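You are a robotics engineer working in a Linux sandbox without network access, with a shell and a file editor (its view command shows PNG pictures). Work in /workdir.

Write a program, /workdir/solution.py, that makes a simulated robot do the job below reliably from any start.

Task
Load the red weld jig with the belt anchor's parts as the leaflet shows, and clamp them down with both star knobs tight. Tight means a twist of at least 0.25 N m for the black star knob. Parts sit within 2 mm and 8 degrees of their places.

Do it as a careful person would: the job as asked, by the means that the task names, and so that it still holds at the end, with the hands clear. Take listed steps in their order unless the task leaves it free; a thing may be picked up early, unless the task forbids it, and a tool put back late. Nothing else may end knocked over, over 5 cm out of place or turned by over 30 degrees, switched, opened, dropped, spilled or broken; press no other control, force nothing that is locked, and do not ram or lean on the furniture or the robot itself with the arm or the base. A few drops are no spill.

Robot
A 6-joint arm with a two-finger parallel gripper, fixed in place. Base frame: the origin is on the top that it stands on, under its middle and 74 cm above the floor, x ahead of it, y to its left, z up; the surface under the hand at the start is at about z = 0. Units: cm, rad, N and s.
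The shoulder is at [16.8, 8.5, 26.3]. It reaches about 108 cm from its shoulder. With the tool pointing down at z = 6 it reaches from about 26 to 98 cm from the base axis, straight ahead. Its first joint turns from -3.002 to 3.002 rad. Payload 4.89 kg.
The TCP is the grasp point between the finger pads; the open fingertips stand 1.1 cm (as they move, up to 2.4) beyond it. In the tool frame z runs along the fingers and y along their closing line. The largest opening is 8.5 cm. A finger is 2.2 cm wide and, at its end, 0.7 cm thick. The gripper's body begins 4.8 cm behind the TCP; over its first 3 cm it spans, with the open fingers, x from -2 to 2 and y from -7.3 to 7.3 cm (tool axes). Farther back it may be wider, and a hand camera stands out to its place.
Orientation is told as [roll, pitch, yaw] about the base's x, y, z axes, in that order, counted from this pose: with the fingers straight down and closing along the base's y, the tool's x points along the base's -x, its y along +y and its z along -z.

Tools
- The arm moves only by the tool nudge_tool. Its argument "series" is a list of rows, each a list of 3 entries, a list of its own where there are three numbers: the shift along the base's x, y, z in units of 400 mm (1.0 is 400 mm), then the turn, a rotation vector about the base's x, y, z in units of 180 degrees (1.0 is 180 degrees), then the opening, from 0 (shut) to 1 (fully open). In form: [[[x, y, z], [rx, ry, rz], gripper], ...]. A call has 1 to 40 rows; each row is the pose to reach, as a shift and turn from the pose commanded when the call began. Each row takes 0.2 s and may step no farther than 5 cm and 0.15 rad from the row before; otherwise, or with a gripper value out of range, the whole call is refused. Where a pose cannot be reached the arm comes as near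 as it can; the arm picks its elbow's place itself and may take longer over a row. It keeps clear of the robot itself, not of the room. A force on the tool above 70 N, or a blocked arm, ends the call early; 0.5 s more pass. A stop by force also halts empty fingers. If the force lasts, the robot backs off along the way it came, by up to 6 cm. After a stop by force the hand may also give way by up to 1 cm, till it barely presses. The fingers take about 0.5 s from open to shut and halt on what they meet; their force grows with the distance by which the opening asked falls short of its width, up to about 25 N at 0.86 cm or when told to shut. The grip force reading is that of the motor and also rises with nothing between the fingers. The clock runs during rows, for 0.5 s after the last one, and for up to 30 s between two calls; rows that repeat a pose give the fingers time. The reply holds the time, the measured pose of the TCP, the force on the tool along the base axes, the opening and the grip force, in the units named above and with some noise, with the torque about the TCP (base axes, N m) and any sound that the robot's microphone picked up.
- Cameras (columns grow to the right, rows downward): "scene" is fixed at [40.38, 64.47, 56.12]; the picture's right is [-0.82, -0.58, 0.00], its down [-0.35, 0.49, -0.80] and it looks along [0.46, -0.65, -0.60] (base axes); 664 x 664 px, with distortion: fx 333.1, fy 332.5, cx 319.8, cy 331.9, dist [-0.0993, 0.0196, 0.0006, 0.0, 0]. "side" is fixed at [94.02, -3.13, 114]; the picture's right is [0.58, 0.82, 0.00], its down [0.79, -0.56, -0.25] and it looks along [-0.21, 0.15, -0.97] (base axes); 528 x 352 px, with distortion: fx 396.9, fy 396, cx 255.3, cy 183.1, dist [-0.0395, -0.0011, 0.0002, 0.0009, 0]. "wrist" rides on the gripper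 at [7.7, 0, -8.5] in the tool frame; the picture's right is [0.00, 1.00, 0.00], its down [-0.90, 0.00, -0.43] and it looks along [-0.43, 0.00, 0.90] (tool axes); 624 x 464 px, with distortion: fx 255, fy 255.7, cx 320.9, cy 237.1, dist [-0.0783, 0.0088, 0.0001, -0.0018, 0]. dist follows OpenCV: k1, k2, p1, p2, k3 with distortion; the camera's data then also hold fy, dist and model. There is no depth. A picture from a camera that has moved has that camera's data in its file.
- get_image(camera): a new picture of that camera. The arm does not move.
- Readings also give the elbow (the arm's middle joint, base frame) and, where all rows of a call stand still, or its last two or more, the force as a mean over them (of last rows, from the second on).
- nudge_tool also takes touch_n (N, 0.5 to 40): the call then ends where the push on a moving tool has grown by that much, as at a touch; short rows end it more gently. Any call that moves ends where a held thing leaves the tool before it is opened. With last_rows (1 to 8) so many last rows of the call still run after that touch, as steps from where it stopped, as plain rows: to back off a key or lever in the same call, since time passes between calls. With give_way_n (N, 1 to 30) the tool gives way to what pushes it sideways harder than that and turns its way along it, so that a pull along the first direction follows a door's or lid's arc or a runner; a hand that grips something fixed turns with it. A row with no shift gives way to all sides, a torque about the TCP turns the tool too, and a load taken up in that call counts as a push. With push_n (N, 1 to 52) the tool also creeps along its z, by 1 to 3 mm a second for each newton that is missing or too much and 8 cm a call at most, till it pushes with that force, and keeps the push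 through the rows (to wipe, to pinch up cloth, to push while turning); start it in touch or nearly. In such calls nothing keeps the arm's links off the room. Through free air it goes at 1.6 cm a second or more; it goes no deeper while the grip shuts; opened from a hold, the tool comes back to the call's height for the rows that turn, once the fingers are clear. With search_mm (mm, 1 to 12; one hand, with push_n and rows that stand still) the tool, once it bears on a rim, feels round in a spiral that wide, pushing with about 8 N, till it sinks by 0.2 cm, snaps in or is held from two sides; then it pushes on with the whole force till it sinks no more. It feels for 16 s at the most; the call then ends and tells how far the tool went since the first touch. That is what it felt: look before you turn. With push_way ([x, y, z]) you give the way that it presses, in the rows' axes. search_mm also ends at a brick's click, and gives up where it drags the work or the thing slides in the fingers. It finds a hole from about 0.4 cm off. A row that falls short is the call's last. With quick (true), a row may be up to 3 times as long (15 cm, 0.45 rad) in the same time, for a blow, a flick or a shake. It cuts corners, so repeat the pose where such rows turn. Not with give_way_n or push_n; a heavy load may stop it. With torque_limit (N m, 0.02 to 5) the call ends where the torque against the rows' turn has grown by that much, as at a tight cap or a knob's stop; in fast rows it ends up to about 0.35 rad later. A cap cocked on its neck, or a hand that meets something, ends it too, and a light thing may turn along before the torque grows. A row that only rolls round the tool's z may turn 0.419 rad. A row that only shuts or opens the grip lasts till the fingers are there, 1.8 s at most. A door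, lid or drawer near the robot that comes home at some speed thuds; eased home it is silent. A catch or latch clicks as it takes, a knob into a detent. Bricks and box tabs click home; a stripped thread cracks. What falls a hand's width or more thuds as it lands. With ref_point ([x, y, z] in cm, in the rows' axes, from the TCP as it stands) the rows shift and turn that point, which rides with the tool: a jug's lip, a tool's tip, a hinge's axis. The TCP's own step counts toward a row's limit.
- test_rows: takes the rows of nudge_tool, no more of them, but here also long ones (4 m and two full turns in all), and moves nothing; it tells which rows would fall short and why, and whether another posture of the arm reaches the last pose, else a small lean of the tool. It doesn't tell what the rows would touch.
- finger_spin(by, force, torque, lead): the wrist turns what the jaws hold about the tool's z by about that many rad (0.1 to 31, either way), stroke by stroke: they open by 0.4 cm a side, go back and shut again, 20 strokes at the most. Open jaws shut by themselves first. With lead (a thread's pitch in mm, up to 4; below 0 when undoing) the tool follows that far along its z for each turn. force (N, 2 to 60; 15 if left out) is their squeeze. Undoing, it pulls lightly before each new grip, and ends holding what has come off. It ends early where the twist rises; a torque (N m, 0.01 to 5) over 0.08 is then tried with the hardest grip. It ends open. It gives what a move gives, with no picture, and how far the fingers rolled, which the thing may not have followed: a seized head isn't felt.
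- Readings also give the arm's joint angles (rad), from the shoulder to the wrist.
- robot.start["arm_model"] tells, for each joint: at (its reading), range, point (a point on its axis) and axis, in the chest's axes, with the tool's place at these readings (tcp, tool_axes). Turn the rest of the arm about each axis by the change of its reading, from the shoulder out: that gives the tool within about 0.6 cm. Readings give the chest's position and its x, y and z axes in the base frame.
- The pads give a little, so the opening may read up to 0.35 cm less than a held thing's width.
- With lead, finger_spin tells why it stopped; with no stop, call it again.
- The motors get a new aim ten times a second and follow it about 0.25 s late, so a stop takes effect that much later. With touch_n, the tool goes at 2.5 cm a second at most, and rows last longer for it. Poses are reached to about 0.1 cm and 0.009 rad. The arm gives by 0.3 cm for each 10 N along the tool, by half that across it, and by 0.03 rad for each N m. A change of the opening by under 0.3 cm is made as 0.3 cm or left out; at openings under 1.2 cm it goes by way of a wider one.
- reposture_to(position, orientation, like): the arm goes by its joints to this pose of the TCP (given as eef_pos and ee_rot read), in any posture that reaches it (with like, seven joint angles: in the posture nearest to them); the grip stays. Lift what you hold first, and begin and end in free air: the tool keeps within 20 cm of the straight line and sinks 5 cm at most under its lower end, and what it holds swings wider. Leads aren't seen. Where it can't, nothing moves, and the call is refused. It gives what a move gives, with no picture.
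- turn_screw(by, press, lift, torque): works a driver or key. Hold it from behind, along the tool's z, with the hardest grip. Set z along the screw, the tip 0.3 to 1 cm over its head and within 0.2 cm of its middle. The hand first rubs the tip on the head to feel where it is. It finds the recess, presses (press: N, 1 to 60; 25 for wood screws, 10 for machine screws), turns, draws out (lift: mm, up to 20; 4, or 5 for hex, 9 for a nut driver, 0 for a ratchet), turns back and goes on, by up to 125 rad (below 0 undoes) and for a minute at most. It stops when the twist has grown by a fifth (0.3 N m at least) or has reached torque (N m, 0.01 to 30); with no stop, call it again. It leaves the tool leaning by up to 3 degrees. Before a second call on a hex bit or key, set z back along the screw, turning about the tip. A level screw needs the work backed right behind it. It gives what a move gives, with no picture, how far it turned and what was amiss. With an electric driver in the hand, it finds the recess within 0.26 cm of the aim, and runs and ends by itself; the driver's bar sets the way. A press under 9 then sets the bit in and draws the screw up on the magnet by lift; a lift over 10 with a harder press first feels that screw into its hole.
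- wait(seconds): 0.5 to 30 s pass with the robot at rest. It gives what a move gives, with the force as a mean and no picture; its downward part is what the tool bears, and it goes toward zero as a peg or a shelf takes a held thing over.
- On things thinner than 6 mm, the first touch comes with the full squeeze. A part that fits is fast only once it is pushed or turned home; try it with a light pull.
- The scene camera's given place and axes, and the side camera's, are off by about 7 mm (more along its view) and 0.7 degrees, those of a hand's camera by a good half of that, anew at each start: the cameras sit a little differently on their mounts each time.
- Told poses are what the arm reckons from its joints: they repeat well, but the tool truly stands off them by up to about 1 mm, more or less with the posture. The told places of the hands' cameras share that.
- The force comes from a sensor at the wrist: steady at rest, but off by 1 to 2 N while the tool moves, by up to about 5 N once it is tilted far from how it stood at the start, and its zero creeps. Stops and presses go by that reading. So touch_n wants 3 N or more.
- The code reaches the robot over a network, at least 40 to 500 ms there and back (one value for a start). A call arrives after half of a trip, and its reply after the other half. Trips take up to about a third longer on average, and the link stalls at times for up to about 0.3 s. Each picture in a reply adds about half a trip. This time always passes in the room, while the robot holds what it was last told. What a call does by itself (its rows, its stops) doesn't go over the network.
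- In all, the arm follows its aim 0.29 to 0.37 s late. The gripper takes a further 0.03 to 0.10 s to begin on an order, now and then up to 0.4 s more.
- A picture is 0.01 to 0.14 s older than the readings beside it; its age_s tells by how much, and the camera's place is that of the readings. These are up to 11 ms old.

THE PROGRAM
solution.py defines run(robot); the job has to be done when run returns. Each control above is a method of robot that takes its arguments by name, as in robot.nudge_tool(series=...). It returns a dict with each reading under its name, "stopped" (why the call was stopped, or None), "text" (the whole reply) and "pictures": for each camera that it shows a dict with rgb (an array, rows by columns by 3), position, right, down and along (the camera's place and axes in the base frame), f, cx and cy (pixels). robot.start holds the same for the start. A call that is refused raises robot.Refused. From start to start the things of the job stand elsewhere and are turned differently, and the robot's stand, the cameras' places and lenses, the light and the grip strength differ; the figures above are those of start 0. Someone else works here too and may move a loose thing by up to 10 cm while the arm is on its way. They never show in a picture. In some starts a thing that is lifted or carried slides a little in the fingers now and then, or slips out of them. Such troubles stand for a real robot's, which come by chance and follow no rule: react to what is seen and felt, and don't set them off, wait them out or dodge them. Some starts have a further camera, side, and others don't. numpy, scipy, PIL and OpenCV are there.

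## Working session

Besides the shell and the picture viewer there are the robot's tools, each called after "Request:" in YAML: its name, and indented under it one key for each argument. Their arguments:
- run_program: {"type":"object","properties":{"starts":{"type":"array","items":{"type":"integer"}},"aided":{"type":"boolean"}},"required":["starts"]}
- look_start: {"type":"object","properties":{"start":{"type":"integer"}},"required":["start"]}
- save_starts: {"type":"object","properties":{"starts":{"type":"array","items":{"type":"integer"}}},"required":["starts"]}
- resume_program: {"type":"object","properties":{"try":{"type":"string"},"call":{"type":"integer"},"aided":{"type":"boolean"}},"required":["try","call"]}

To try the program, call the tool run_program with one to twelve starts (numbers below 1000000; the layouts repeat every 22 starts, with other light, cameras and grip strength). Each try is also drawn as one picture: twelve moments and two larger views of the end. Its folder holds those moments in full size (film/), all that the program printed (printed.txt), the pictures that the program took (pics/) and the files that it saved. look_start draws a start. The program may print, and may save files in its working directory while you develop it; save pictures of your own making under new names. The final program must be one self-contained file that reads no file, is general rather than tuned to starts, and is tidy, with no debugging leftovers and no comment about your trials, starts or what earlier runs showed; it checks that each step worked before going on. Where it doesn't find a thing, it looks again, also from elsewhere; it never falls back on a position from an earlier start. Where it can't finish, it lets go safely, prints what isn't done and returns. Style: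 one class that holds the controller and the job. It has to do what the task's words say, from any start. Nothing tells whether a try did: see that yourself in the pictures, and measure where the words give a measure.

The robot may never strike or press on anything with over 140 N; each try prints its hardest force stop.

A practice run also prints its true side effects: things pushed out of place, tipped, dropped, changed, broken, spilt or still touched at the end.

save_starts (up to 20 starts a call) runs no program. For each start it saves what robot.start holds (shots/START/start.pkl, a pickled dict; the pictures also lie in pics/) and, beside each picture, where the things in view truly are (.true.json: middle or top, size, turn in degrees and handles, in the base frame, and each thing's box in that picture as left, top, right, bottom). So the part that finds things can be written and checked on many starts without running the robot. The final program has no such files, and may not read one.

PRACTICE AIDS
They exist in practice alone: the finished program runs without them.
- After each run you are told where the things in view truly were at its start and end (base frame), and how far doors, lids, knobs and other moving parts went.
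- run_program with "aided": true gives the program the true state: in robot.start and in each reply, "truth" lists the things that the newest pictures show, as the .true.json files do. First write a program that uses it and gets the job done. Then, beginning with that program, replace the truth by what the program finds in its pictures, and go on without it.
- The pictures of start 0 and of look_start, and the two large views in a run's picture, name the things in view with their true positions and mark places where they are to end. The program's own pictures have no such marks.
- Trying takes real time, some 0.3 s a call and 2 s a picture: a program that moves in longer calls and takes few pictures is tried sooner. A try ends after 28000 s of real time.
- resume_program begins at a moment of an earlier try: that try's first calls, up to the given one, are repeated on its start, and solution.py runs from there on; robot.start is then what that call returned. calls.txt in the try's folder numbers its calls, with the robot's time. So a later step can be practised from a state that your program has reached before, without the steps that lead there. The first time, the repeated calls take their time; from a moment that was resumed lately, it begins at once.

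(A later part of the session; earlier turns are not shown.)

```bash
cd /workdir && cat dev/src/50_plan.py dev/src/30_arm.py
```

```text
# ----------------------------------------------------------------------------------------------
# Planning moves and grips
# ----------------------------------------------------------------------------------------------

LEANS = sorted({s * lean for lean in (0, 0.15, 0.3, 0.42, 0.54, 0.66, 0.78, 0.9, 1.02) for s in SIDES})
DETOUR = 2.0
STAND_OFF = 9.0
HOVER = 11.0
LEEWAY = 2.9


def obstacle(body, place):
    """A body at its place, ready for distance tests."""
    points = apply(place, np.vstack([body.points, body.corners]))
    return Record(points=points, planes=body.planes @ inv(place), low=points.min(0), high=points.max(0))


def clearance(one, others, enough):
    """The distance of one obstacle from the others, or enough if it is more."""
    least = enough
    for other in others:
        if (other.low - enough < one.high).all() and (one.low - enough < other.high).all():
            for a, b in ((one, other), (other, one)):
                near = a.points[((a.points > b.low - enough) & (a.points < b.high + enough)).all(1)]
                if len(near):
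                    least = min(least, distance(b.planes, near).min())
    return least


def hand_at(tool, gap):
    return obstacle(hand_shape(round(gap, 1)), tool)


def ball_distance(thing, centres):
    """The distance of each point from a convex obstacle."""
    planes = thing.planes[0]
    sides = centres @ planes[:, :3].T + planes[:, 3]
    lengths = sides.max(1)
    beside = (distance(thing.planes, centres - lengths[:, None] * planes[sides.argmax(1), :3]) > 0.01) & (lengths < 10)
    lengths[beside] = cdist(centres[beside], thing.points).min(1, initial=np.inf)
    return lengths


def leeway(tool, room):
    """The arm's distance from the furniture at this pose; zero if it cannot go there."""
    joints = joints_for(tool)
    if joints is None or any(separation(tool, other) < 2.5 for other in room.shunned):
        return 0.0
    centres, radii = arm_spheres(joints)
    hand = apply(tool, hand_shape(FULL_GAP).corners)
    if ((centres[:, 2] - radii).min() < 5.0 or (distance(room.stand.planes, centres[16:]) - radii[16:]).min() < 4.3
            or (cdist(hand, centres[:28]) - radii[:28]).min() < 4.3):
        return 0.0
    return min((ball_distance(thing, centres) - radii).min() for thing in room.furniture)


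def is_free(tool, gap, room, things, held=None, margin=1.2):
    """Whether arm, hand and held part keep the margin from everything at this pose."""
    if leeway(tool, room) < LEEWAY + margin:
        return False
    movers = [hand_at(tool, gap)] + ([obstacle(SHAPES[held.kind], tool @ held.hold)] if held else [])
    return all(mover.low[2] > margin and clearance(mover, room.fixed + things, margin) >= margin
               for mover in movers)


def straight(start, goal, step=3.0):
    """Poses along a straight line; the last is the goal."""
    turn, shift = rotation_vector(goal @ inv(start)), (goal - start)[:3, 3]
    count = int(max(norm(shift) / step, norm(turn) / 0.1)) + 1
    return [shifted(twist([0, 0, 0, *turn * share]) @ shifted(start, -start[:3, 3]), start[:3, 3] + shift * share)
            for share in np.arange(1, count + 1) / count]


def swing(start, goal):
    """Poses along an even motion of all joints; the last is the goal."""
    first, last = joints_for(start, False), joints_for(goal, False)
    fine = [arm_chain(joints)[3] for joints in np.linspace(first, last, 17)]
    count = int(16 * max(max(norm((a - b)[:3, 3]) / 4.2, norm(rotation_vector(a @ inv(b))) / 0.135)
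                         for a, b in zip(fine, fine[1:]))) + 1
    return [arm_chain(joints)[3] for joints in np.linspace(first, last, count + 1)[1:-1]] + [goal]


def raised(tool, height, outward=0.0):
    out = unit(tool[:3, 3] * [1, 1, 0] - SHOULDER * [1, 1, 0])
    return shifted(tool, UP * max(height - tool[2, 3], 0) + outward * out)


def straight_wrist(tool):
    """The tool's pose with the arm as it is, but without the wrist's sideways bend."""
    joints = joints_for(tool, False)
    return arm_chain([*joints[:4], np.pi / 2, joints[5]])[3]


def route(start, goal, gap, room, things, held):
    """A free way between two poses, or None."""
    def at_an_end(tool):
        return min(separation(tool, start), separation(tool, goal)) < 1.5

    sidesteps = sorted([*product((0, 8, -8), repeat=2), (-16, -16)], key=norm)
    for margin, height, (leave, arrive), bent in product((1.5, 0.7), (0, 17, 24, 32, 42), sidesteps, (True, False)):
        first, last = raised(start, height, leave), raised(goal, height, arrive)
        if joints_for(last) is None or (height and joints_for(first) is None) or (height < 24 and not bent):
            continue
        stops = [first, last] if bent else [first, straight_wrist(first), straight_wrist(last), last]
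        path = [*straight(start, first), *(tool for leg in zip(stops, stops[1:]) for tool in swing(*leg)),
                *straight(last, goal)]
        if all(at_an_end(tool) or is_free(tool, gap, room, things, held, margin) for tool in path):
            return path
    return None


@lru_cache(maxsize=None)
def leaning_pad(width, depth, lean):
    """The tool's pose that centres the pads' lowest depth over the origin, their lowest edge at z = 0."""
    tool = tilt(0, lean) @ POINT_DOWN
    x, back = np.meshgrid(np.linspace(-1.1, 1.1, 23), np.linspace(0, 3, 31))
    pad = apply(tool, np.column_stack([x.ravel(), 0 * x.ravel(), fingertip(width) - back.ravel()]))
    lowest = pad[:, 2].min()
    return shifted(tool, [-pad[pad[:, 2] < lowest + depth, 0].mean(), 0, -lowest])


def grips(kind, place):
    """The ways to take a part where it lies, the likeliest first."""
    top = apply(place, SHAPES[kind].corners)[:, 2].max()
    upright = place[2, 2] > 0.9
    options = []
    for faces in PINCHES[kind]:
        if abs(place[2, :3] @ faces.line) > 0.1:
            continue
        depths = faces.depths if upright else sorted({min(depth, top - 0.2) for depth in (0.8, 1.1, 1.5, 2.2)})[::-1]
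        slides = {s * slide for slide in (faces.slides if upright else (0, 0.5, 1, 1.6, 2.5)) for s in SIDES}
        skews = [skew for skew in np.arange(-5, 6) * 0.2 if abs(skew) < faces.skew + 0.01]
        for (rank, depth), slide, lean, skew in product(enumerate(depths), sorted(slides), LEANS, skews):
            cost = faces.cost + 0.1 * rank + 0.3 * bool(slide) + 0.2 * abs(slide) + 2 * abs(lean) + 0.3 * bool(lean)
            options.append((cost + DETOUR * bool(skew) + 1.5 * abs(skew), faces, depth, slide, lean, skew))
    for cost, faces, depth, slide, lean, skew in sorted(options, key=lambda option: option[0]):
        line = place[:3, :3] @ faces.line
        middle = apply(place, faces.middle) + slide * np.cross(UP, line)
        for flip in (0, np.pi):
            frame = pose(*middle[:2], max(top - depth, 0.2), np.arctan2(-line[0], line[1]) + flip)
            hold, squared = (inv(frame @ pose(yaw=yaw) @ leaning_pad(faces.width, depth, lean)) @ place
                             for yaw in (skew, 0))
            yield Record(kind=kind, hold=hold, squared=squared, width=faces.width, skew=skew, cost=cost)


def contact_area(grip):
    """How much of the less covered pad lies on the part."""
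    x, back = np.meshgrid(np.linspace(-1.05, 1.05, 15), np.linspace(0.07, 3, 21))
    pads = [np.column_stack([x.ravel(), np.full(x.size, s * (grip.width / 2 - 0.1)), fingertip(grip.width) - back.ravel()])
            for s in SIDES]
    return 0.022 * min((distance(SHAPES[grip.kind].planes, apply(inv(grip.squared), pad)) < 0).sum() for pad in pads)


def way_down(grip, place):
    """How the tool stands as it sets the part down at the origin, if toppled then nearer to upright."""
    left = turns_to_right(grip.kind, place)
    best = Record(tool=grounded(grip.kind, place) @ inv(grip.squared), cost=30.0 * (left > 0), rights=False)
    area = contact_area(grip) if left else 1
    down, line = -place[2, :3], grip.squared[1, :3]
    for goal, count in rests(grip.kind):
        angle = np.arccos(np.clip(goal @ down, -1, 1))
        if count < left and abs(goal @ line) < 0.1 and angle < 2.45 and area > 0.25:
            turned = place @ twist([0, 0, 0, *unit(np.cross(goal, down)) * min(angle, 1.7)])
            tool = grounded(grip.kind, turned) @ inv(grip.squared)
            corners = apply(tool, hand_shape(round(grip.width, 1)).corners)
            fall = max(0.15 - corners[:, 2].min(), 0.7 - corners[32:, 2].min(), 0)
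            lean = np.arccos(np.clip(-tool[2, 2], -1, 1))
            cost = 3 * count + 6 * fall + 2 * lean + 3 * max(lean - 0.8, 0) + 1.5 / area
            if fall < 1.2 and lean < 0.96 and cost < best.cost:
                best = Record(tool=shifted(tool, UP * fall), cost=cost, rights=True)
    return best if area > 0.25 else None


def way_out(grip, part, room, things):
    """How the hand best comes to a part on the bench and leaves with it: opening, direction, cost."""
    tool = part.place @ inv(grip.hold)
    spare = leeway(tool, room)
    if spare < LEEWAY:
        return None
    near, body = room.fixed + things, SHAPES[part.kind]
    itself = obstacle(body, part.place)
    shut = clearance(hand_at(tool, grip.width), near, 0.8)
    span = grip.width / np.cos(grip.skew) + 2.2 * np.tan(abs(grip.skew))
    if part.kind in ("nut", "knob"):
        span = min(span, 2 * norm(body.corners[:, :2], axis=1).max())
    for play in (1.8, 1.3, 0.9):
        gap = min(span + play, FULL_GAP)
        hand = hand_at(tool, gap)
        if shut < 0.15 or hand.low[2] < 0.1 or clearance(hand, near, 0.2) < 0.15 or clearance(hand, [itself], 0.3) < 0.25:
            continue
        for way in (-tool[:3, 2], UP):
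            if not is_free(shifted(tool, way * STAND_OFF), gap, room, things):
                continue
            steps = [way * length for length in (0, 1, 2, 3, 4.5, 6.5)]
            hands = min(clearance(hand_at(shifted(tool, step), gap), near, 0.8) for step in steps)
            load = min(clearance(obstacle(body, shifted(part.place, step)), near, 0.3) for step in steps)
            if hands >= 0.15 and load >= min(0.3, clearance(itself, near, 0.3) - 0.02):
                return Record(gap=gap, way=way, cost=1.8 - play + 2 * (0.8 - min(shut, hands)) + 2 * max(4.5 - spare, 0))
    return None


def way_in(grip, target, room, things):
    """How the held part best goes to its place in the jig: its pose there, the opening to let go with, cost."""
    repeats = REPEATS[grip.kind]
    places = [target @ pose(yaw=2 * np.pi * k / repeats) for k in range(repeats)]
    tools = [place @ inv(grip.hold) for place in places]
    if grip.skew or (grip.kind == "knob" and tools[0][2, 2] > -0.99):
        return None
    best = None
    for place, tool in sorted(zip(places, tools), key=lambda each: abs(joints_for(each[1], False)[5])):
        turn = 0.05 * abs(joints_for(tool, False)[5])
        if (best and turn >= best.cost) or any(
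                leeway(shifted(tool, UP * rise), room) < LEEWAY + 0.7 for rise in (0, HOVER - place[2, 3])):
            continue
        for play in (1.2, 0.7):
            gap, spare = min(grip.width + play, FULL_GAP), 0.5
            for rise, opening in ((0, gap), (0, grip.width), (1, gap), (2.5, gap), (4.5, gap)):
                if spare > 0.12:
                    spare = clearance(hand_at(shifted(tool, UP * rise), opening), room.fixed + things, spare)
            cost = 0.5 * (1.2 - play) + 2 * (0.5 - spare) + turn
            if spare > 0.12 and (best is None or cost < best.cost):
                best = Record(place=place, gap=gap, cost=cost)
    return best


def choose_grip(part, target, room, things):
    """The best grip for a part; one that cannot go straight into the jig costs a detour."""
    best, left, downs = None, turns_to_right(part.kind, part.place), {}
    for grip in grips(part.kind, part.place):
        if best and grip.cost + 3 * left >= best.cost - 0.2:
            break
        if grip.squared.tobytes() not in downs:
            downs[grip.squared.tobytes()] = way_down(grip, part.place)
        grip.down = downs[grip.squared.tobytes()]
        if not grip.down or (best and grip.cost + grip.down.cost >= best.cost):
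            continue
        grip.lift = way_out(grip, part, room, things)
        if grip.lift:
            entry = None if left or target is None else way_in(grip, target, room, things)
            grip.direct = entry is not None
            grip.cost += grip.lift.cost + (entry.cost if entry else DETOUR * (not grip.skew) + grip.down.cost)
            if best is None or grip.cost < best.cost:
                best = grip
    return best


def make_room(jig=None, leaflet=None):
    """The things that stay where they are, as far as they are known."""
    stand, furniture = obstacle(STAND, np.eye(4)), [obstacle(POLE, np.eye(4))]
    furniture += [obstacle(body, place) for body, place in ((PEGBOARD, jig), (EASEL, leaflet)) if place is not None]
    return Record(stand=stand, furniture=furniture, shunned=[],
                  fixed=[stand, *furniture] + ([] if jig is None else [obstacle(JIG, jig)]))


def descent(kind, place):
    """The part's poses in the jig's frame from above down to its seat, in short steps where it may touch."""
    steps, height, seat = [], HOVER, place[2, 3] - 0.12
    while height > seat:
        aside = 0.12 if kind == "bracket" and height > 5.5 else 0.0
        steps.append(shifted(place, [0, aside, height - place[2, 3]]))
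        wary = height < seat + 0.7 or any(-0.6 < height - entry < 0.65 for entry in ENTRIES[kind])
        height -= 0.15 if wary else 0.45
    return [*steps, shifted(place, -0.12 * UP)]


def parking_spots(grip, origin, jig, room, things):
    """Tool poses that set the held part down on a free spot in easy reach, the best first."""
    size = norm(apply(grip.down.tool @ grip.hold, SHAPES[grip.kind].corners)[:, :2], axis=1).max()
    rim = np.vstack([thing.points[::3] for thing in things + room.fixed])[:, :2]
    spots = apply(jig, [(x, y, 0) for x in range(-46, 47, 2) for y in range(-16, 21, 2)])
    spare = cdist(spots[:, :2], rim).min(1) - size
    radius = norm(spots[:, :2] - SHOULDER[:2], axis=1)
    costs = (0.5 * np.maximum(6 - spare, 0) + 0.1 * np.maximum(abs(radius - 58) - 18, 0)
             + 0.02 * norm((spots - origin)[:, :2], axis=1))
    gap = min(grip.lift.gap + 1, FULL_GAP)
    for k in np.argsort(costs):
        if spare[k] > 1.0 and 32 < radius[k] < 86:
            for turn in (0, 0.5, -0.5, 1.0, -1.0, 1.6, -1.6, 2.3, -2.3, 3.1):
                tool = pose(*spots[k], turn) @ grip.down.tool
                if (leeway(tool, room) > LEEWAY + 1.5 and is_free(shifted(tool, UP * STAND_OFF), FULL_GAP, room, things)
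                        and clearance(obstacle(SHAPES[grip.kind], tool @ grip.hold), room.fixed, 1.0) >= 1.0
                        and all(clearance(hand_at(shifted(tool, UP * rise), gap), room.fixed + things, 1.0) >= 1.0
                                for rise in (0, 3, 6))):
                    yield tool


def settled(kind, place):
    """The pose in which a part that is let go like this comes to rest on the bench."""
    down, count = max(rests(kind), key=lambda rest: -rest[0] @ place[2, :3])
    axis = np.cross(place[:3, :3] @ down, -UP)
    level = twist([0, 0, 0, *unit(axis) * np.arcsin(min(norm(axis), 1))]) @ place
    middle = apply(place, SHAPES[kind].corners).mean(0)
    return pose(*middle[:2]) @ grounded(kind, level if count else pose(yaw=yaw_of(level)))


def choose_parking(grip, origin, target, jig, room, things):
    """The tool's pose that sets the held part down where the next grip gets it on, or None."""
    spots = list(islice(parking_spots(grip, origin, jig, room, things), 10))
    for tool in spots:
        place = settled(grip.kind, tool @ grip.hold)
        again = choose_grip(Record(kind=grip.kind, place=place), target, room, things)
        if again and (again.direct or again.down.rights or target is None):
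            return tool
    return spots[0] if spots else None
# ----------------------------------------------------------------------------------------------
# The arm and the hand
# ----------------------------------------------------------------------------------------------

SHOULDER = np.array([6.0, 0.0, 26.3])
UPPER_ARM, FOREARM, WRIST_LINK, WRIST_OFFSET, HAND_LENGTH = 42.5, 39.2, 9.97, 13.4, 24.2
JOINT_LOW = np.array([-2.9, -1.6, 0.14, -1.1, 0.45, -2.98])
JOINT_HIGH = np.array([2.9, 1.9, 2.78, 4.7, 2.7, 2.98])
POINT_DOWN = np.diag([-1.0, 1.0, -1.0, 1.0])
FULL_GAP = 8.5


def arm_axes(turn):
    return np.array([np.cos(turn), np.sin(turn), 0]), np.array([-np.sin(turn), np.cos(turn), 0])


def arm_chain(joints):
    """The elbow, the forearm's end and the wrist's centre (in the arm's plane), and the tool."""
    out, left = arm_axes(joints[0])
    slope = joints[1] + joints[2]
    droop = slope - joints[3]
    link = np.cos(droop) * out - np.sin(droop) * UP
    elbow = SHOULDER + UPPER_ARM * (np.sin(joints[1]) * out + np.cos(joints[1]) * UP)
    end = elbow + FOREARM * (np.sin(slope) * out + np.cos(slope) * UP)
    wrist = end + WRIST_OFFSET * left + WRIST_LINK * link
    z = np.cos(joints[4]) * left - np.sin(joints[4]) * (np.cos(droop) * UP + np.sin(droop) * out)
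    x = -link * np.cos(joints[5]) - np.cross(z, link) * np.sin(joints[5])
    tool = np.eye(4)
    tool[:3] = np.column_stack([x, np.cross(z, x), z, wrist + HAND_LENGTH * z])
    return elbow, end, wrist, tool


def joints_for(tool, limited=True):
    """The joint angles for a pose of the tool, or None if it is out of reach."""
    x, z = tool[:3, 0], tool[:3, 2]
    wrist = tool[:3, 3] - HAND_LENGTH * z - SHOULDER
    radius = np.hypot(wrist[0], wrist[1])
    if limited and radius < WRIST_OFFSET + 4:
        return None
    turn = np.arctan2(wrist[1], wrist[0]) - np.arcsin(min(WRIST_OFFSET / radius, 1))
    out, left = arm_axes(turn)
    droop = np.arctan2(-z @ out, -z[2])
    link = np.cos(droop) * out - np.sin(droop) * UP
    ahead, height = (wrist - WRIST_LINK * link) @ out, wrist[2] - WRIST_LINK * link[2]
    bend = (ahead ** 2 + height ** 2 - UPPER_ARM ** 2 - FOREARM ** 2) / (2 * UPPER_ARM * FOREARM)
    elbow = np.arccos(np.clip(bend, -1, 1))
    lift = np.arctan2(ahead, height) - np.arctan2(FOREARM * np.sin(elbow),
                                                  UPPER_ARM + FOREARM * np.cos(elbow))
    joints = np.array([turn, lift, elbow, lift + elbow - droop, np.arccos(np.clip(z @ left, -1, 1)),
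                       np.arctan2(link @ tool[:3, 1], -link @ x)])
    if limited and not ((joints > JOINT_LOW) & (joints < JOINT_HIGH)).all():
        return None
    return joints


def arm_spheres(joints):
    """Centres and radii of spheres that cover the arm from the shoulder to the flange."""
    elbow, end, wrist, tool = arm_chain(joints)
    left, z = arm_axes(joints[0])[1], tool[:3, 2]
    corner = end + WRIST_OFFSET * left
    links = [(SHOULDER + 13.8 * left, elbow + 13.8 * left, 5.2, 12), (elbow + 15 * left, elbow, 6.0, 4),
             (elbow, end, 4.1, 12), (end - left, corner, 4.2, 5),
             (corner + 0.25 * (corner - wrist), wrist, 4.2, 4), (wrist - 2.5 * z, wrist + 10 * z, 4.2, 6)]
    return (np.vstack([np.linspace(a, b, count) for a, b, _, count in links]),
            np.concatenate([np.full(count, radius) for _, _, radius, count in links]))


def fingertip(gap):
    """How far the fingertips stand beyond the TCP at this opening."""
    return np.sqrt(5.75 ** 2 - (gap / 2 - 0.55) ** 2) - 3.35


@lru_cache(maxsize=None)
def hand_shape(gap):
    """The gripper and its camera in the tool's frame; the first two solids are the pads."""
    y, tip = gap / 2, fingertip(gap)
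    swing = 0.8 * (1 - gap / FULL_GAP) - 0.13
    knuckle_y, knuckle_z = 3.06 + 3.18 * np.cos(swing), -8.35 + 3.18 * np.sin(swing)
    links = [
        (1.1, [(y, tip), (y + 0.7, tip), (y + 0.7, tip - 3.75), (y, tip - 3.75)]),
        (0.75, [(y + 0.7, tip - 0.6), (y + 1.3, tip - 1.3), (y + 1.45, tip - 3.9), (y + 0.7, tip - 3.9)]),
        (1.35, [(y + 0.2, tip - 3.8), (y + 1.5, tip - 3.8), (y + 3.1, tip - 4.6), (y + 3.1, tip - 5.6),
                (y + 0.2, tip - 5.0)]),
        (1.95, [(y + 0.15, tip - 4.3), (y + 1.35, tip - 4.3), (2.2, -8), (0.6, -7.5)]),
        (1.35, [(y + 2, tip - 4.7), (y + 3.1, tip - 4.7), (knuckle_y + 0.8, knuckle_z),
                (knuckle_y, knuckle_z - 0.8), (3, -9)])]
    solids = [bar([(s * a, b) for a, b in profile], -half, half) for half, profile in links for s in SIDES]
    solids += [box(-3.4, 3.4, -4, 4, -14, -6.4), box(3.4, 10, -2.4, 2.4, -12.5, -7)]
    return shape(solids, step=0.6)
```

```bash
cd /workdir && cat dev/sm.py; for s in 19 21; do echo == $s; tail -40 runs/020_start$s/log.txt | cut -c1-220; done
```

```text
import sys,re,glob
# compact digest of a run's log: only what is out of the ordinary
for name in sys.argv[1:]:
  for d in sorted(glob.glob(f'/workdir/runs/{name}')):
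    L=open(d+'/log.txt').read().replace('np.float64','').replace('array','').split('\n'); print('==',d.split('/')[-1],L[-2][:30]); cur=''; sup={'seen':[],'hold':[],'seat':[]}
    for i,l in enumerate(L):
        m=re.match(r'\[(\d+) t\d+ r\d+\] +(.*)',l)
        if not m:
            if 'Error' in l or 'Trouble:' in l: print('   ',l[:200])
            continue
        c,t=m.groups(); o=None; num=lambda s:[float(x) for x in re.findall(r'-?\d+\.?\d*(?:e-?\d+)?',s)]
        if t.startswith('LOAD'): cur=t[5:]
        elif t.startswith('find'): o=t if not re.match(r'find \d',t) else 'find %s -> %d min %.2f'%(t.split()[1],t.count("('"),min(num(x)[2] for x in t.split("('")[1:]) if "('" in t else 0)
        elif t.startswith('pick '): o=t if 'park' in t else None
        elif t.startswith(('SLIP','SETBACK','TROUBLE','park')): o=t.split(' F ')[0] if t!='park' else None
        elif t.startswith('seen'):
            n=num(t); sup['seen'].append(n[0] if n else 0); o=t if not n or n[0]<.45 else None
        elif t.startswith('hold'):
            n=num(t); sup['hold'].append(n[0]); o=t if n[0]<.5 or max(map(abs,n[1:4]))>.35 or max(map(abs,n[4:7]))>3 else None
        elif t.startswith('seat'):
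            n=num(t); sup['seat'].append(n[4]); o=t if n[4]<.6 or max(map(abs,n[:3]))>.12 or abs(n[3])>3 else None
        elif t.startswith('lower'): o=t if num(t)[0]>1 or 'False' in t else None
        elif t.startswith('!'):
            if 'finger_spin' in t: o='spin '+t[t.index('fingers rolled')+15:][:90] if 'stopped' in t else None
            elif 'left the tool' not in t and ('TOUCH' not in t or 'heard' in t or 'stops so' in t): o=t[:260]
        if o and 'does not go in' not in o: print(' ',c,cur,'|',re.sub(r' +',' ',o)[:230])
    print('  min',{k:min(v,default=0) for k,v in sup.items()})
== 19
[52 t112 r167]   ! nudge_tool eef_pos: [54.74, 9.61, 6.32] ft_force: [1.0, -0.4, -5.3] ft_torque: [0.05, 0.04, 0.06] finger_gap: 6.19 finger_force: 22.7 stopped in row 4: TOUCH
[53 t113 r169]   ! nudge_tool eef_pos: [54.72, 9.44, 6.63] ft_force: [4.1, 3.1, -4.4] ft_torque: [0.14, -0.08, -0.03] finger_gap: 6.19 finger_force: 22.8 stopped in row 5: TOUCH
[54 t115 r171]   ! nudge_tool eef_pos: [55.0, 9.53, 6.58] ft_force: [-1.8, 2.0, -4.6] ft_torque: [0.09, 0.01, -0.01] finger_gap: 6.19 finger_force: 23.1 stopped in row 8: TOUCH
[55 t117 r173]   ! nudge_tool eef_pos: [54.76, 9.08, 6.86] ft_force: [0.5, 0.4, -4.7] ft_torque: [0.01, 0.05, 0.08] finger_gap: 6.19 finger_force: 22.4 stopped in row 7: TOUCH
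[56 t119 r177]   ! nudge_tool eef_pos: [54.81, 9.61, 5.61] ft_force: [-0.2, 0.7, -6.0] ft_torque: [-0.17, -0.15, -0.07] finger_gap: 6.19 finger_force: 22.8 stopped in row 12: TOUCH
[56 t122 r177]   lower False calls 21 left 1.50 aside [ 0.06 -0.18]
[59 t126 r184]   hold block sup 0.73 d [ 0.35  0.02 -0.37] [ 0.   6.5 -0.2] gap 6.19
[59 t126 r184]  park
[62 t133 r195]   guarded end F [-0.1, -0.5, -3.1] gap 6.19
[62 t137 r195]   let go at [21.99 20.    0.05] [ 0.2  0.4 96.9] F [-0.1, -0.5, -3.1] gap 8.5
[64 t140 r197]  SETBACK Setback('the block does not go in')
[68 t148 r207]   find ['block'] -> [('block', [61.7, 47.0], 0.77)]
[68 t148 r208]  pick block [61.68 46.96] lean 0 w 4.4 skew 0.0 gap 6.2 cost 1.2 lee 4.8 direct
[70 t153 r213]   seen block ('0.79', array([-0.03,  0.03]), np.float64(0.2))
[72 t155 r217]   guarded end F [0.0, 0.2, -0.2] gap 6.24
[76 t165 r223]  SETBACK Setback('the fingers did not close on the block')
[80 t172 r236]   find ['block', 'tube', 'plate'] -> [('block', [67.1, 42.1], 0.77), ('tube', [69.5, 34.8], 0.68), ('plate', [76.2, 45.5], 0.47)]
[80 t172 r237]  pick block [67.06 42.14] lean 0 w 4.4 skew 0.0 gap 6.2 cost 1.2 lee 5.0 direct
[82 t179 r244]   seen block ('0.82', array([ 0.05, -0.07]), np.float64(-0.3))
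[84 t181 r248]   guarded end F [0.1, -0.1, 0.6] gap 6.24
[87 t190 r256]  picked gap 4.41 F [0.1, 0.0, -4.1]
[89 t194 r263]   hold block sup 0.80 d [0.   0.02 0.  ] [-0. -0. -0.] gap 4.41
[89 t194 r263]   jig [ 0.07  0.02 -0.01] [0. 0. 0.]
[91 t195 r276]   guarded end F [-1.0, -0.2, 0.8] gap 4.41
[91 t202 r276]   lower True calls 1 left 0.04 aside [0. 0.]
[91 t202 r276]   let go at [-9.32  0.02  1.63] [   0.     0.  -179.9] F [-1.0, -0.2, 0.8] gap 5.6
[94 t206 r282]   jig [ 0.09  0.03 -0.04] [ 0.  0. -0.]
[94 t206 r282]   seat block [-0.05  0.01 -0.01] yaw 0.2 sup 0.90
[94 t206 r282] LOAD 1 block
[94 t206 r285]  pick bracket [85.44 36.94] lean 24 w 0.2 skew -0.4 gap 3.0 cost 4.1 lee 4.3 park
[96 t215 r294]   seen bracket ('0.83', array([-0.01,  0.07]), np.float64(-0.5))
[98 t217 r298]   guarded end F [-0.4, 0.8, 0.5] gap 3.0
[101 t226 r304]  picked gap 0.23 F [-0.2, 1.2, -1.4]
[101 t226 r304]  park
[104 t230 r314]   guarded end F [-0.4, 0.1, 3.1] gap 0.23
[104 t234 r314]   let go at [21.77 20.22  0.17] [ 0.  -0.1 42.5] F [-0.4, 0.1, 3.1] gap 4.0
[106 t238 r318]  SETBACK Setback('the block does not go in')
[110 t248 r329]   find ['bracket'] -> [('bracket', [61.3, 46.9], 0.55)]
[110 t248 r331]  TROUBLE Trouble('the block cannot be gripped')
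[111 t252 r333] END
== 21
[23 t43 r71]   find 19 -> [('block', [36.1, -35.9], 0.86), ('strap', [50.6, -72.8], 0.83), ('block', [46.4, -94.1], 0.87), ('strap', [33.2, -24.3], 0.83), ('bulkhead', [43.7, -14.7], 0.71), ('channel', [45.4, -53.2], 0.6
[23 t43 r71] LOAD 0 block
[23 t43 r72]  pick block [ 36.08 -35.89] lean 0 w 4.4 skew 0.0 gap 6.2 cost 1.2 lee 15.3 direct
[25 t57 r87]   seen block ('0.81', array([ 0.03, -0.02]), np.float64(-0.6))
[27 t59 r93]   guarded end F [-0.2, -0.7, 0.5] gap 6.2
[30 t68 r104]  picked gap 4.41 F [-0.2, -0.2, -3.8]
[32 t74 r116]   hold block sup 0.84 d [-0.12 -0.08  0.14] [-0.  -1.1 -0.4] gap 4.41
[32 t74 r116]   jig [-0.02 -0.06 -0.01] [ 0.   0.  -0.1]
[34 t75 r128]   guarded end F [-0.9, 0.3, 0.3] gap 4.41
[34 t82 r128]   lower True calls 1 left -0.02 aside [0.   0.02]
[34 t82 r128]   let go at [-9.44 -0.01  1.55] [  0.7  -0.3 179.9] F [-0.9, 0.3, 0.3] gap 5.6
[37 t85 r133]   jig [-0.03 -0.02 -0.03] [ 0.  0. -0.]
[37 t85 r133]   seat block [ 0.02 -0.04 -0.02] yaw 0.1 sup 0.90
[37 t85 r133] LOAD 1 block
[37 t85 r133]  pick block [ 46.42 -94.11] lean 31 w 6.2 skew 0.0 gap 8.0 cost 2.7 lee 13.3 direct
[39 t91 r140]   seen block ('0.74', array([ 0.06, -0.07]), np.float64(-0.3))
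[41 t93 r144]   guarded end F [0.0, -0.6, -1.7] gap 8.0
[45 t103 r150]  SETBACK Setback('the fingers did not close on the block')
[49 t112 r162]   find ['block'] -> [('block', [50.0, -102.2], 0.84)]
[49 t112 r162]  SETBACK Setback('no grip on the block has worked')
[49 t112 r162]  TROUBLE Trouble('the block cannot be gripped')
[50 t112 r164]   ! nudge_tool eef_pos: [37.6, -90.52, 28.04] ft_force: [0.1, -0.2, -1.7] ft_torque: [-0.02, -0.1, 0.02] finger_gap: 8.5 finger_force: 0.1 out of reach, approached as far as the arm can: row 8 (row 8: join
[51 t116 r165]  SETBACK Setback('the arm stopped on its way')
[52 t118 r166] END
```

```bash
cd /workdir && cat dev/src/20_models.py dev/src/10_geometry.py; cat dev/plan1.py dev/rp.py; ls worlds dev
```

```text
# ----------------------------------------------------------------------------------------------
# The jig, the parts and the leaflet's plan (the jig's x runs along the channel, y to the back)
# ----------------------------------------------------------------------------------------------

SHEET = 0.25
BORE = 0.5
SIDES = (-1, 1)


def pin(x, y, z0, z1, radius=0.45):
    return [rod(x, y, radius, z0, z1 - 0.65), rod(x, y, radius, z1 - 0.65, z1, 0.16)]


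def jig_shape():
    solids = [box(-15, 15, -10, 8.8, 0, 1.6), box(-4.4, 4.4, -2, 2, 1.6, 3),
              box(-4.8, 4.8, -9.1, -6.9, 1.6, 1.63)]
    for s in SIDES:
        solids += [box(s * 5.2, s * 8.8, 3.2, 7, 1.6, 3), box(s * 8.3, s * 10.5, -9.1, -7.1, 1.6, 5.8),
                   *pin(s * 2.6, 0, 3, 9), *pin(s * 7.6, 0, 1.6, 4.7), *pin(s * 11.2, 0, 1.6, 5.05),
                   *pin(s * 7, 5.4, 3, 5.05), rod(s * 9.4, -5.5, 0.39, 1.6, 8.15),
                   rod(s * 9.4, -8, 0.28, 5.8, 7.2),
                   rod(s * 13.6, -8.6, 0.61, 1.6, 1.75), rod(s * 13.6, 7.4, 0.61, 1.6, 1.75)]
    return shape(solids, step=0.5)


def channel_shape(length, width, height, holes):
    x, y = length / 2, width / 2
    walls = [box(-x, x, s * y, s * (y - SHEET), SHEET, height) for s in SIDES]
    return shape([box(-x, x, -y, y, 0, SHEET), *walls],
                 [(s * at, 0, BORE, 0, SHEET) for at in holes for s in SIDES])


def angle_shape(width, back, front):
    x = width / 2
    return shape([box(-x, x, back, front, 0, SHEET), box(-x, x, back, back + SHEET, SHEET, 4.04)],
                 [(0, 0, BORE, 0, SHEET)])


def knob_shape():
    lobe = [(0, 0, 0), (1.26, -0.73, 0), (2.03, -0.19, 0), (2.03, 0.19, 0), (1.26, 0.73, 0)]
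    lobes = [prism(apply(pose(yaw=k * np.pi / 3), lobe)[:, :2], 1.3, 2.5) for k in range(6)]
    return shape([rod(0, 0, 0.9, 0, 1.3), *lobes])


JIG = jig_shape()
BENCH = box(-70, 70, -24.5, 50.5, -0.01, 0)
LEAFLET = shape([bar([(0, 0.1), (15.9, 25.5), (16.03, 25.42), (0.13, 0.02)], -20.7, 20.7)], step=1)
EASEL = shape([bar([(-0.3, 0), (15.6, 25.8), (16.6, 25.8), (22, 0)], -21, 21)], step=1)
STAND = shape([box(-21, 15.1, -21.5, 13, 6.8, 10.3), rod(0, 0, 14, 0, 6.8), rod(6, 0, 7.7, 10.3, 34)], step=1)
SHAPES = {
    "block": shape([box(-3.1, 3.1, -2.2, 2.2, 0, 1.4)], [(s * 1.8, 0, 0.47, 0, 1.4) for s in SIDES]),
    "channel": channel_shape(26, 5.6, 2.78, (2.6, 7.6, 11.2)),
    "bracket": angle_shape(4.36, -2.55, 1.78),
    "doubler": channel_shape(10, 5, 4.25, (2.6,)),
    "bulkhead": angle_shape(4.86, -1.4, 1.385),
    "tube": shape([rod(0, 0, 1, 0, 4)], [(0, 0, 0.46, 0, 4)]),
    "nut": shape([box(-0.93, 0.93, -0.93, 0.93, 0, 0.9)], [(0, 0, 0.47, 0, 0.9)], step=0.2),
    "plate": channel_shape(10, 5, 1.45, (2.6,)),
    "strap": shape([bar([(-3.5, 0), (3.6, 0), (3.6, 0.55), (1.7, 1.38), (-3.5, 1.38)], -1.1, 1.1)],
                   [(0, 0, 0.43, 0, 1.38), (0, -2.5, 0.32, 0, 1.38)]),
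    "knob": knob_shape(),
}
TUBE_TOP = shape([rod(0, 0, 1, 3.9, 4)])
COLOURS = {"block": "copper", "bracket": "yellow", "strap": "yellow", "channel": "steel",
           "doubler": "steel", "plate": "steel", "tube": "steel", "bulkhead": "black", "nut": "black",
           "knob": "black"}
REPEATS = {"block": 2, "channel": 2, "doubler": 2, "plate": 2, "nut": 4, "knob": 6, "tube": 24,
           "bracket": 1, "bulkhead": 1, "strap": 1}
PEGBOARD = shape([box(-74, 74, 49.5, 56, 0, 95)], step=8)
POLE = shape([rod(-14, -14.5, 8, 10.3, 120, sides=8)], step=3)

# The leaflet's steps in their order: each part with its place in the jig.
PLAN = [
    *[("block", pose(s * 9.4, 0, 1.6)) for s in SIDES],
    ("channel", pose(0, 0, 3)),
    *[("bracket", pose(s * 7, 5.4, 3)) for s in SIDES],
    ("doubler", pose(0, 0, 3.25)),
    *[("bulkhead", pose(s * 7.6, 0, 3.25, -s * np.pi / 2)) for s in SIDES],
    *[("tube", pose(s * 2.6, 0, 3.5)) for s in SIDES],
    *[("nut", pose(s * x, y, 3.25)) for x, y in ((11.2, 0), (7, 5.4)) for s in SIDES],
    ("plate", pose(0, 0, 7.5)),
    *[("strap", pose(s * 9.4, -5.5, 5.8)) for s in SIDES],
    *[("knob", pose(s * 9.4, -5.5, 7.2)) for s in SIDES],
]
# Heights in the jig at which a part on its way down meets a pin's tip or an edge.
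ENTRIES = {"block": (5.05, 4.7), "channel": (9, 5.05), "bracket": (5.8, 5.05), "doubler": (9, 5.8),
           "bulkhead": (5.8, 4.7), "tube": (9,), "nut": (5.05,), "plate": (9,), "strap": (8.15, 7.2),
           "knob": (8.15,)}


def pinch(line, middle, width, depths=(2.2,), slides=(), skew=0.0, cost=0.0):
    """Two faces to hold a part by: their normal, the point between them and their distance.

    depths (below the part's top) and slides (along the faces) tell where the pads may go; skew is
    how far askew the fingers may close and still turn the part square to them.
    """
    return Record(line=np.array(line, float), middle=np.array(middle, float), width=width, depths=depths,
                  slides=(0, *slides), skew=skew, cost=cost)


def heading(yaw):
    return np.array([np.cos(yaw), np.sin(yaw), 0])


def channel_pinches(width, height, depths, slides):
    walls = [pinch(Y, (0, s * (width - SHEET) / 2, height / 2), SHEET, (min(height - 0.5, 2.2),), slides, 1.0, 1.0)
             for s in SIDES]
    return [pinch(Y, (0, 0, height / 2), width, depths, slides, 0.6), *walls, pinch(Z, (0, 0, height / 2), height)]


def angle_pinches(width, back, front, depths):
    return [pinch(Y, (0, back + SHEET / 2, 2), SHEET, depths, (1.3,), 1.0),
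            pinch(Z, (0, (back + front) / 2, SHEET / 2), SHEET, skew=1.0),
            pinch(X, (0, back + 0.3, 0.3), width, (1.5, 3.0), cost=3.0)]


X, Y, Z = np.eye(3)
PINCHES = {
    "block": [pinch(Y, (0, 0, 0.7), 4.4, (1.15,), (1, 2), 0.6), pinch(X, (0, 0, 0.7), 6.2, (1.15,), (1,), 0.6, 0.2),
              pinch(Z, (0, 0, 0.7), 1.4, skew=1.0)],
    "channel": channel_pinches(5.6, 2.78, (2.0, 1.0), ()),
    "bracket": angle_pinches(4.4, -2.55, 1.8, (1.0, 2.2)),
    "doubler": channel_pinches(5.0, 4.25, (1.4, 2.5), (2, 3.6)),
    "bulkhead": angle_pinches(4.9, -1.4, 1.4, (2.0, 1.2)),
    "tube": [pinch(heading(k * np.pi / 12), (0, 0, 2), 2.0, (1.9,)) for k in range(12)],
    "nut": [pinch(line, (0, 0, 0.45), 1.86, (0.7,), (0.5,), 0.8) for line in (X, Y)],
    "plate": channel_pinches(5.0, 1.45, (1.15,), (2, 3.6)),
    "strap": [pinch(X, (0, -0.4, 0.7), 2.2, (1.1,), (1.2, 2.2), 1.0), pinch(Y, (0, 0.05, 0.5), 7.1, (1.2,), (), 0.2, 1.5),
              pinch(Z, (0, -0.8, 0.69), 1.38, skew=1.0)],
    "knob": [*[pinch(heading((k + 0.5) * np.pi / 3), (0, 0, 1.9), 3.7, (1.5,), (), 0.6) for k in range(3)],
             *[pinch(heading(k * np.pi / 3), (0, 0, 1.9), 4.06, (1.5,), cost=4.0) for k in range(3)]],
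}
# How a toppled part can lie: its own direction that points down, and the turns it takes to right it.
TOPPLES = {
    "block": [(X, 1), (Y, 1)],
    "tube": [(X, 1)],
    "nut": [(X, 1)],
    "strap": [(X, 1), (-X, 1), (-Y, 1), (Z, 2)],
    "bracket": [(X, 1), (-X, 1), (-Y, 2), (unit(3.75 * Y + 4.1 * Z), 3)],
    "bulkhead": [(X, 1), (-X, 1), (-Y, 2), (unit(3.75 * Y + 2.55 * Z), 3)],
    "knob": [(unit(1.3 * Y - 0.95 * Z), 1), (Y, 1), (Z, 2)],
    **{kind: [(X, 1), (Y, 2), (Z, 2)] for kind in ("channel", "doubler", "plate")},
}
REVERSIBLE = ("block", "tube", "nut")


def grounded(kind, place):
    """The part's pose, turned as given, with its middle over the origin and its lowest point at z = 0."""
    corners = apply(place, SHAPES[kind].corners)
    return shifted(place, -np.array([*(corners.min(0) + corners.max(0))[:2] / 2, corners[:, 2].min()]))


def lying(kind, down):
    """The pose in which the part rests with this direction of its own pointing down."""
    axis = np.cross(down, -UP) if abs(down[2]) < 0.99 else X
    return grounded(kind, twist([0, 0, 0, *unit(axis) * np.arccos(-down[2])]))


@lru_cache(maxsize=None)
def rests(kind):
    """Every way the part can lie, as (its direction that points down, turns from upright)."""
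    yaws = np.arange(REPEATS[kind]) * 2 * np.pi / REPEATS[kind]
    return [(-Z, 0), *[(Z, 0)] * (kind in REVERSIBLE),
            *[(apply(pose(yaw=yaw), down), count) for down, count in TOPPLES[kind] for yaw in yaws]]


def turns_to_right(kind, place):
    return max(rests(kind), key=lambda rest: -rest[0] @ place[2, :3])[1]
# ----------------------------------------------------------------------------------------------
# Poses and solids (cm, rad; a pose is a 4 x 4 matrix)
# ----------------------------------------------------------------------------------------------

def pose(x=0.0, y=0.0, z=0.0, yaw=0.0):
    c, s = np.cos(yaw), np.sin(yaw)
    return np.array([[c, -s, 0, x], [s, c, 0, y], [0, 0, 1, z], [0, 0, 0, 1.0]])


def twist(vector):
    """The pose with shift vector[:3] and rotation vector vector[3:]."""
    frame = np.eye(4)
    frame[:3, :3] = cv2.Rodrigues(np.array(vector[3:], float))[0]
    frame[:3, 3] = vector[:3]
    return frame


def tilt(about_x=0.0, about_y=0.0):
    return twist([0, 0, 0, about_x, 0, 0]) @ twist([0, 0, 0, 0, about_y, 0])


def rotation_vector(frame):
    return Rotation.from_matrix(frame[:3, :3]).as_rotvec()


def apply(frame, points):
    return np.asarray(points, float) @ frame[:3, :3].T + frame[:3, 3]


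def shifted(frame, shift):
    return pose(*shift) @ frame


def yaw_of(frame):
    return np.arctan2(frame[1, 0], frame[0, 0])


def separation(one, other):
    """How far two poses are apart, a tenth of a radian counting as a centimetre."""
    return norm((one - other)[:3, 3]) + 7.1 * norm((one - other)[:3, :3])


def unit(vectors):
    return vectors / np.maximum(np.linalg.norm(vectors, axis=-1, keepdims=True), 1e-9)


def loft(first, second):
    """The convex solid between two like polygons: its corners, faces and edges."""
    n = len(first)
    corners = np.array([*first, *second], float)
    faces = [[i, (i + 1) % n, (i + 1) % n + n, i + n] for i in range(n)]
    faces += [list(range(n)), list(range(n, 2 * n))]
    planes = []
    for face in faces:
        ring = corners[face]
        normal = unit(np.cross(ring, np.roll(ring, -1, 0)).sum(0))
        normal *= np.sign(normal @ (ring.mean(0) - corners.mean(0)))
        planes.append([*normal, -normal @ ring.mean(0)])
    edges = []
    for i in range(n):
        j = (i + 1) % n
        edges += [(i, j, i, n), (i + n, j + n, i, n + 1), (j, j + n, i, j)]
    return Record(corners=corners, faces=faces, planes=np.array(planes), edges=edges)


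def prism(outline, z0, z1):
    return loft([(x, y, z0) for x, y in outline], [(x, y, z1) for x, y in outline])


def bar(profile, x0, x1):
    return loft([(x0, y, z) for y, z in profile], [(x1, y, z) for y, z in profile])


def box(x0, x1, y0, y1, z0, z1):
    return prism([(x0, y0), (x1, y0), (x1, y1), (x0, y1)], z0, z1)


def rod(x, y, radius, z0, z1, top_radius=None, sides=16):
    angles = np.arange(sides) * 2 * np.pi / sides
    return loft(*[[(x + r * np.cos(a), y + r * np.sin(a), z) for a in angles]
                  for r, z in ((radius, z0), (top_radius or radius, z1))])


def stack_planes(solids):
    """The solids' planes as one array; short lists are filled up by repeating."""
    most = max(len(solid.planes) for solid in solids)
    return np.array([np.resize(solid.planes, (most, 4)) for solid in solids])


def distance(planes, points):
    """Signed distance (a lower bound) of each point from the nearest of the solids."""
    flat = planes.reshape(-1, 4)
    side = points @ flat[:, :3].T + flat[:, 3]
    return side.reshape(len(points), *planes.shape[:2]).max(2).min(1)


def hidden(planes, points, eye):
    """Which of the points one of the solids hides from the eye."""
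    flat = planes.reshape(-1, 4).astype(np.float32)
    size = (len(points), *planes.shape[:2])
    start = (points.astype(np.float32) @ flat[:, :3].T + flat[:, 3]).reshape(size)
    end = (flat[:, :3] @ eye + flat[:, 3]).astype(np.float32).reshape(size[1:])
    with np.errstate(divide="ignore", invalid="ignore"):
        crossing = start / (start - end)
    enter = np.where(start > 0, np.where(end > 0, 2, crossing), 0).max(2)
    leave = np.where((start <= 0) & (end > 0), crossing, 1).min(2)
    return (enter < leave).any(1)


def shape(solids, holes=(), step=0.3):
    """A rigid body of solids with upright holes (x, y, radius, z0, z1), sampled along its edges."""
    planes = stack_planes(solids)
    rows = []
    for solid in solids:
        for i, j, left, right in solid.edges:
            a, b = solid.corners[i], solid.corners[j]
            count = int(np.linalg.norm(b - a) / step + 0.63)
            rows += [(a + (b - a) * (k + 0.5) / count, unit(b - a), solid.planes[left, :3],
                      solid.planes[right, :3]) for k in range(count)]
    points, _, one, two = np.array(rows).transpose(1, 0, 2)
    bend = (one * two).sum(1, keepdims=True)
    over_one, over_two = unit(one * bend - two), unit(two * bend - one)
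    buried = [distance(planes, points + 0.02 * way) < 0
              for way in (one + over_one, two + over_two, one + two)]
    seam = np.where(buried[2], buried[0] & buried[1], buried[0] | buried[1])
    rows = [row for row, drop in zip(rows, seam) if not drop]
    lifts = [unit(row[2] + row[3]) for row in rows]
    concave = (buried[2] & ~seam)[~seam]
    for k in np.nonzero(concave)[0]:
        point, tangent, one, two = rows[k]
        if distance(planes, (point + 0.02 * (one - two))[None])[0] < 0:
            one, two = two, one
        rows[k], lifts[k] = (point, tangent, one, one + 1e-3 * two), unit(one - two)
    sharp = [c or row[2] @ row[3] < 0.9 for row, c in zip(rows, concave)]
    edge_count = len(rows)
    for x, y, radius, z0, z1 in holes:
        for angle in np.arange(14) * np.pi / 7:
            out = np.array([np.cos(angle), np.sin(angle), 0])
            for z, up in ((z1, UP), (z0, -UP)):
                rows.append((np.array([x, y, z]) + radius * out, np.cross(UP, out), up, -out))
                lifts.append(up)
                sharp.append(True)
    points, tangents, one, two = np.array(rows).transpose(1, 0, 2)
    return Record(solids=solids, holes=holes, planes=planes, points=points, tangents=tangents,
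                  one=one, two=two, lifted=points + 0.03 * np.array(lifts), sharp=np.array(sharp),
                  rims=np.arange(len(rows)) >= edge_count, corners=np.vstack([solid.corners for solid in solids]))
from ds import *
import time
def simulate(w,verbose=True):
    room=make_room(w['jig'],w['leaflet']); loose=[Record(kind=k,place=p) for k,p in w['parts']]; loaded=[]; out=[]
    for k,t in PLAN:
        T=w['jig']@t; best=None
        for p in [p for p in loose if p.kind==k]:
            things=[obstacle(SHAPES[o.kind],o.place) for o in loose+loaded if o is not p]
            g=choose_grip(p,T,room,things)
            if best is None or (g and (best[0] is None or g.cost<best[0].cost)): best=g,p
        if best is None: out.append(k+' absent'); continue
        g,p=best; loose=[o for o in loose if o is not p]; loaded.append(Record(kind=k,place=T)); r=np.hypot(p.place[0,3]-6,p.place[1,3])
        if g is None: out.append('%s r%.0f NONE'%(k,r))
        elif g.cost>2.1: out.append('%s r%.0f c%.1f lean%.0f w%.1f%s'%(k,r,g.cost,np.degrees(np.arccos(min(1,-(p.place@inv(g.hold))[2,2]))),g.width,'' if g.direct else ' PARK%.1f'%g.skew))
    return out
if __name__=='__main__':
  for s in map(int,sys.argv[1:]):
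    t=time.time(); o=simulate(pickle.load(open(f'worlds/{s}.pkl','rb'))); print(s,'%.0fs'%(time.time()-t),'; '.join(o),flush=True)
from ds import *
import json,os
from mont import mont
class U(pickle.Unpickler):
    def find_class(s,m,n): return super().find_class(m,n)
class Run:
    def __init__(s,name):
        s.d=glob.glob(f'/workdir/runs/{name}')[0]; s.calls=[int(os.path.basename(f)[1:-4]) for f in sorted(glob.glob(s.d+'/v[0-9]*.pkl'))]
        s.pics=sorted(f for f in glob.glob(s.d+'/pics/*_wrist.png') if '/000_' not in f)
        s.states={int(f.split('_c')[-1][:-4]):f for f in glob.glob(s.d+'/st*.pkl')}
    def state(s,call): return Record(**pickle.load(open(s.states[max([c for c in s.states if c<=call] or [min(s.states)])],'rb')))
    def view(s,call,bench=True):
        e=pickle.load(open(s.d+'/v%03d.pkl'%call,'rb')); st=s.state(call)
        if 'p' in e: p=e['p']
        else:
            f=s.pics[len(s.pics)-len(s.calls)+s.calls.index(call)]; p=json.load(open(f[:-4]+'.json')); p['rgb']=cv2.imread(f)[...,::-1].copy()
        v=make_view(p,e['tool'],st.mount,e['gap']); v.e=e
        if bench: read_bench(v,st.tint,st.jig,[(JIG,st.jig),(EASEL,st.leaflet),(STAND,np.eye(4))])
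        return v
def over(v,items,centre=None,half=70,scale=3):
    im=cv2.resize(np.clip(v.tones*150,0,255).astype(np.uint8),None,fx=scale,fy=scale,interpolation=cv2.INTER_CUBIC)
    for k,pl in items:
        rel=inv(v.camera)@pl; b=SHAPES[k] if isinstance(k,str) else k
        for q in project(v,apply(rel,b.points[visible_edges(v,b,rel)[0]])): cv2.circle(im,tuple(np.rint((q+.5)*scale-.5).astype(int)),1,(255,0,0),-1)
    if centre is None: return im
    c=(pixels(v,np.array(centre,float))*scale).astype(int); h=half*scale; im=cv2.copyMakeBorder(im,h,h,h,h,0); c=np.clip(c,0,np.array(im.shape[1::-1])-2*h)
    return im[c[1]:c[1]+2*h,c[0]:c[0]+2*h]
def show(ims,cols=4,scale=1): mont(ims,cols,'/workdir/v/a.png',scale,gamma=1)
def desc(p): return '%s %s yaw %.0f down %s m%.2f'%(p.kind,p.place[:2,3].round(1),57.3*yaw_of(p.place),(-p.place[2,:3]).round(1),p.merit)
dev:
ba.py
base.py
build.sh
col.py
collect.py
crop.py
d7.py
det.py
det2.py
det3.py
draw.py
ds.py
e1.txt
e2.txt
fitdims.py
fitjig.py
fitknob.py
fitparts.py
he7.npy
he7b.npy
leaf.py
leaf2.py
leaf3.py
mont.py
mos.py
o1.txt
o2.txt
plan0.py
plan1.py
recal.py
res.py
rp.py
slab.py
sm.py
src
src_ctx3
stats.py
t1.py
t2.py
t3.py
t4.py
t5.py
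t6.py
t7.py
t8.py
top1.py
util.py
worldsls: cannot access 'worlds': No such file or directory
```

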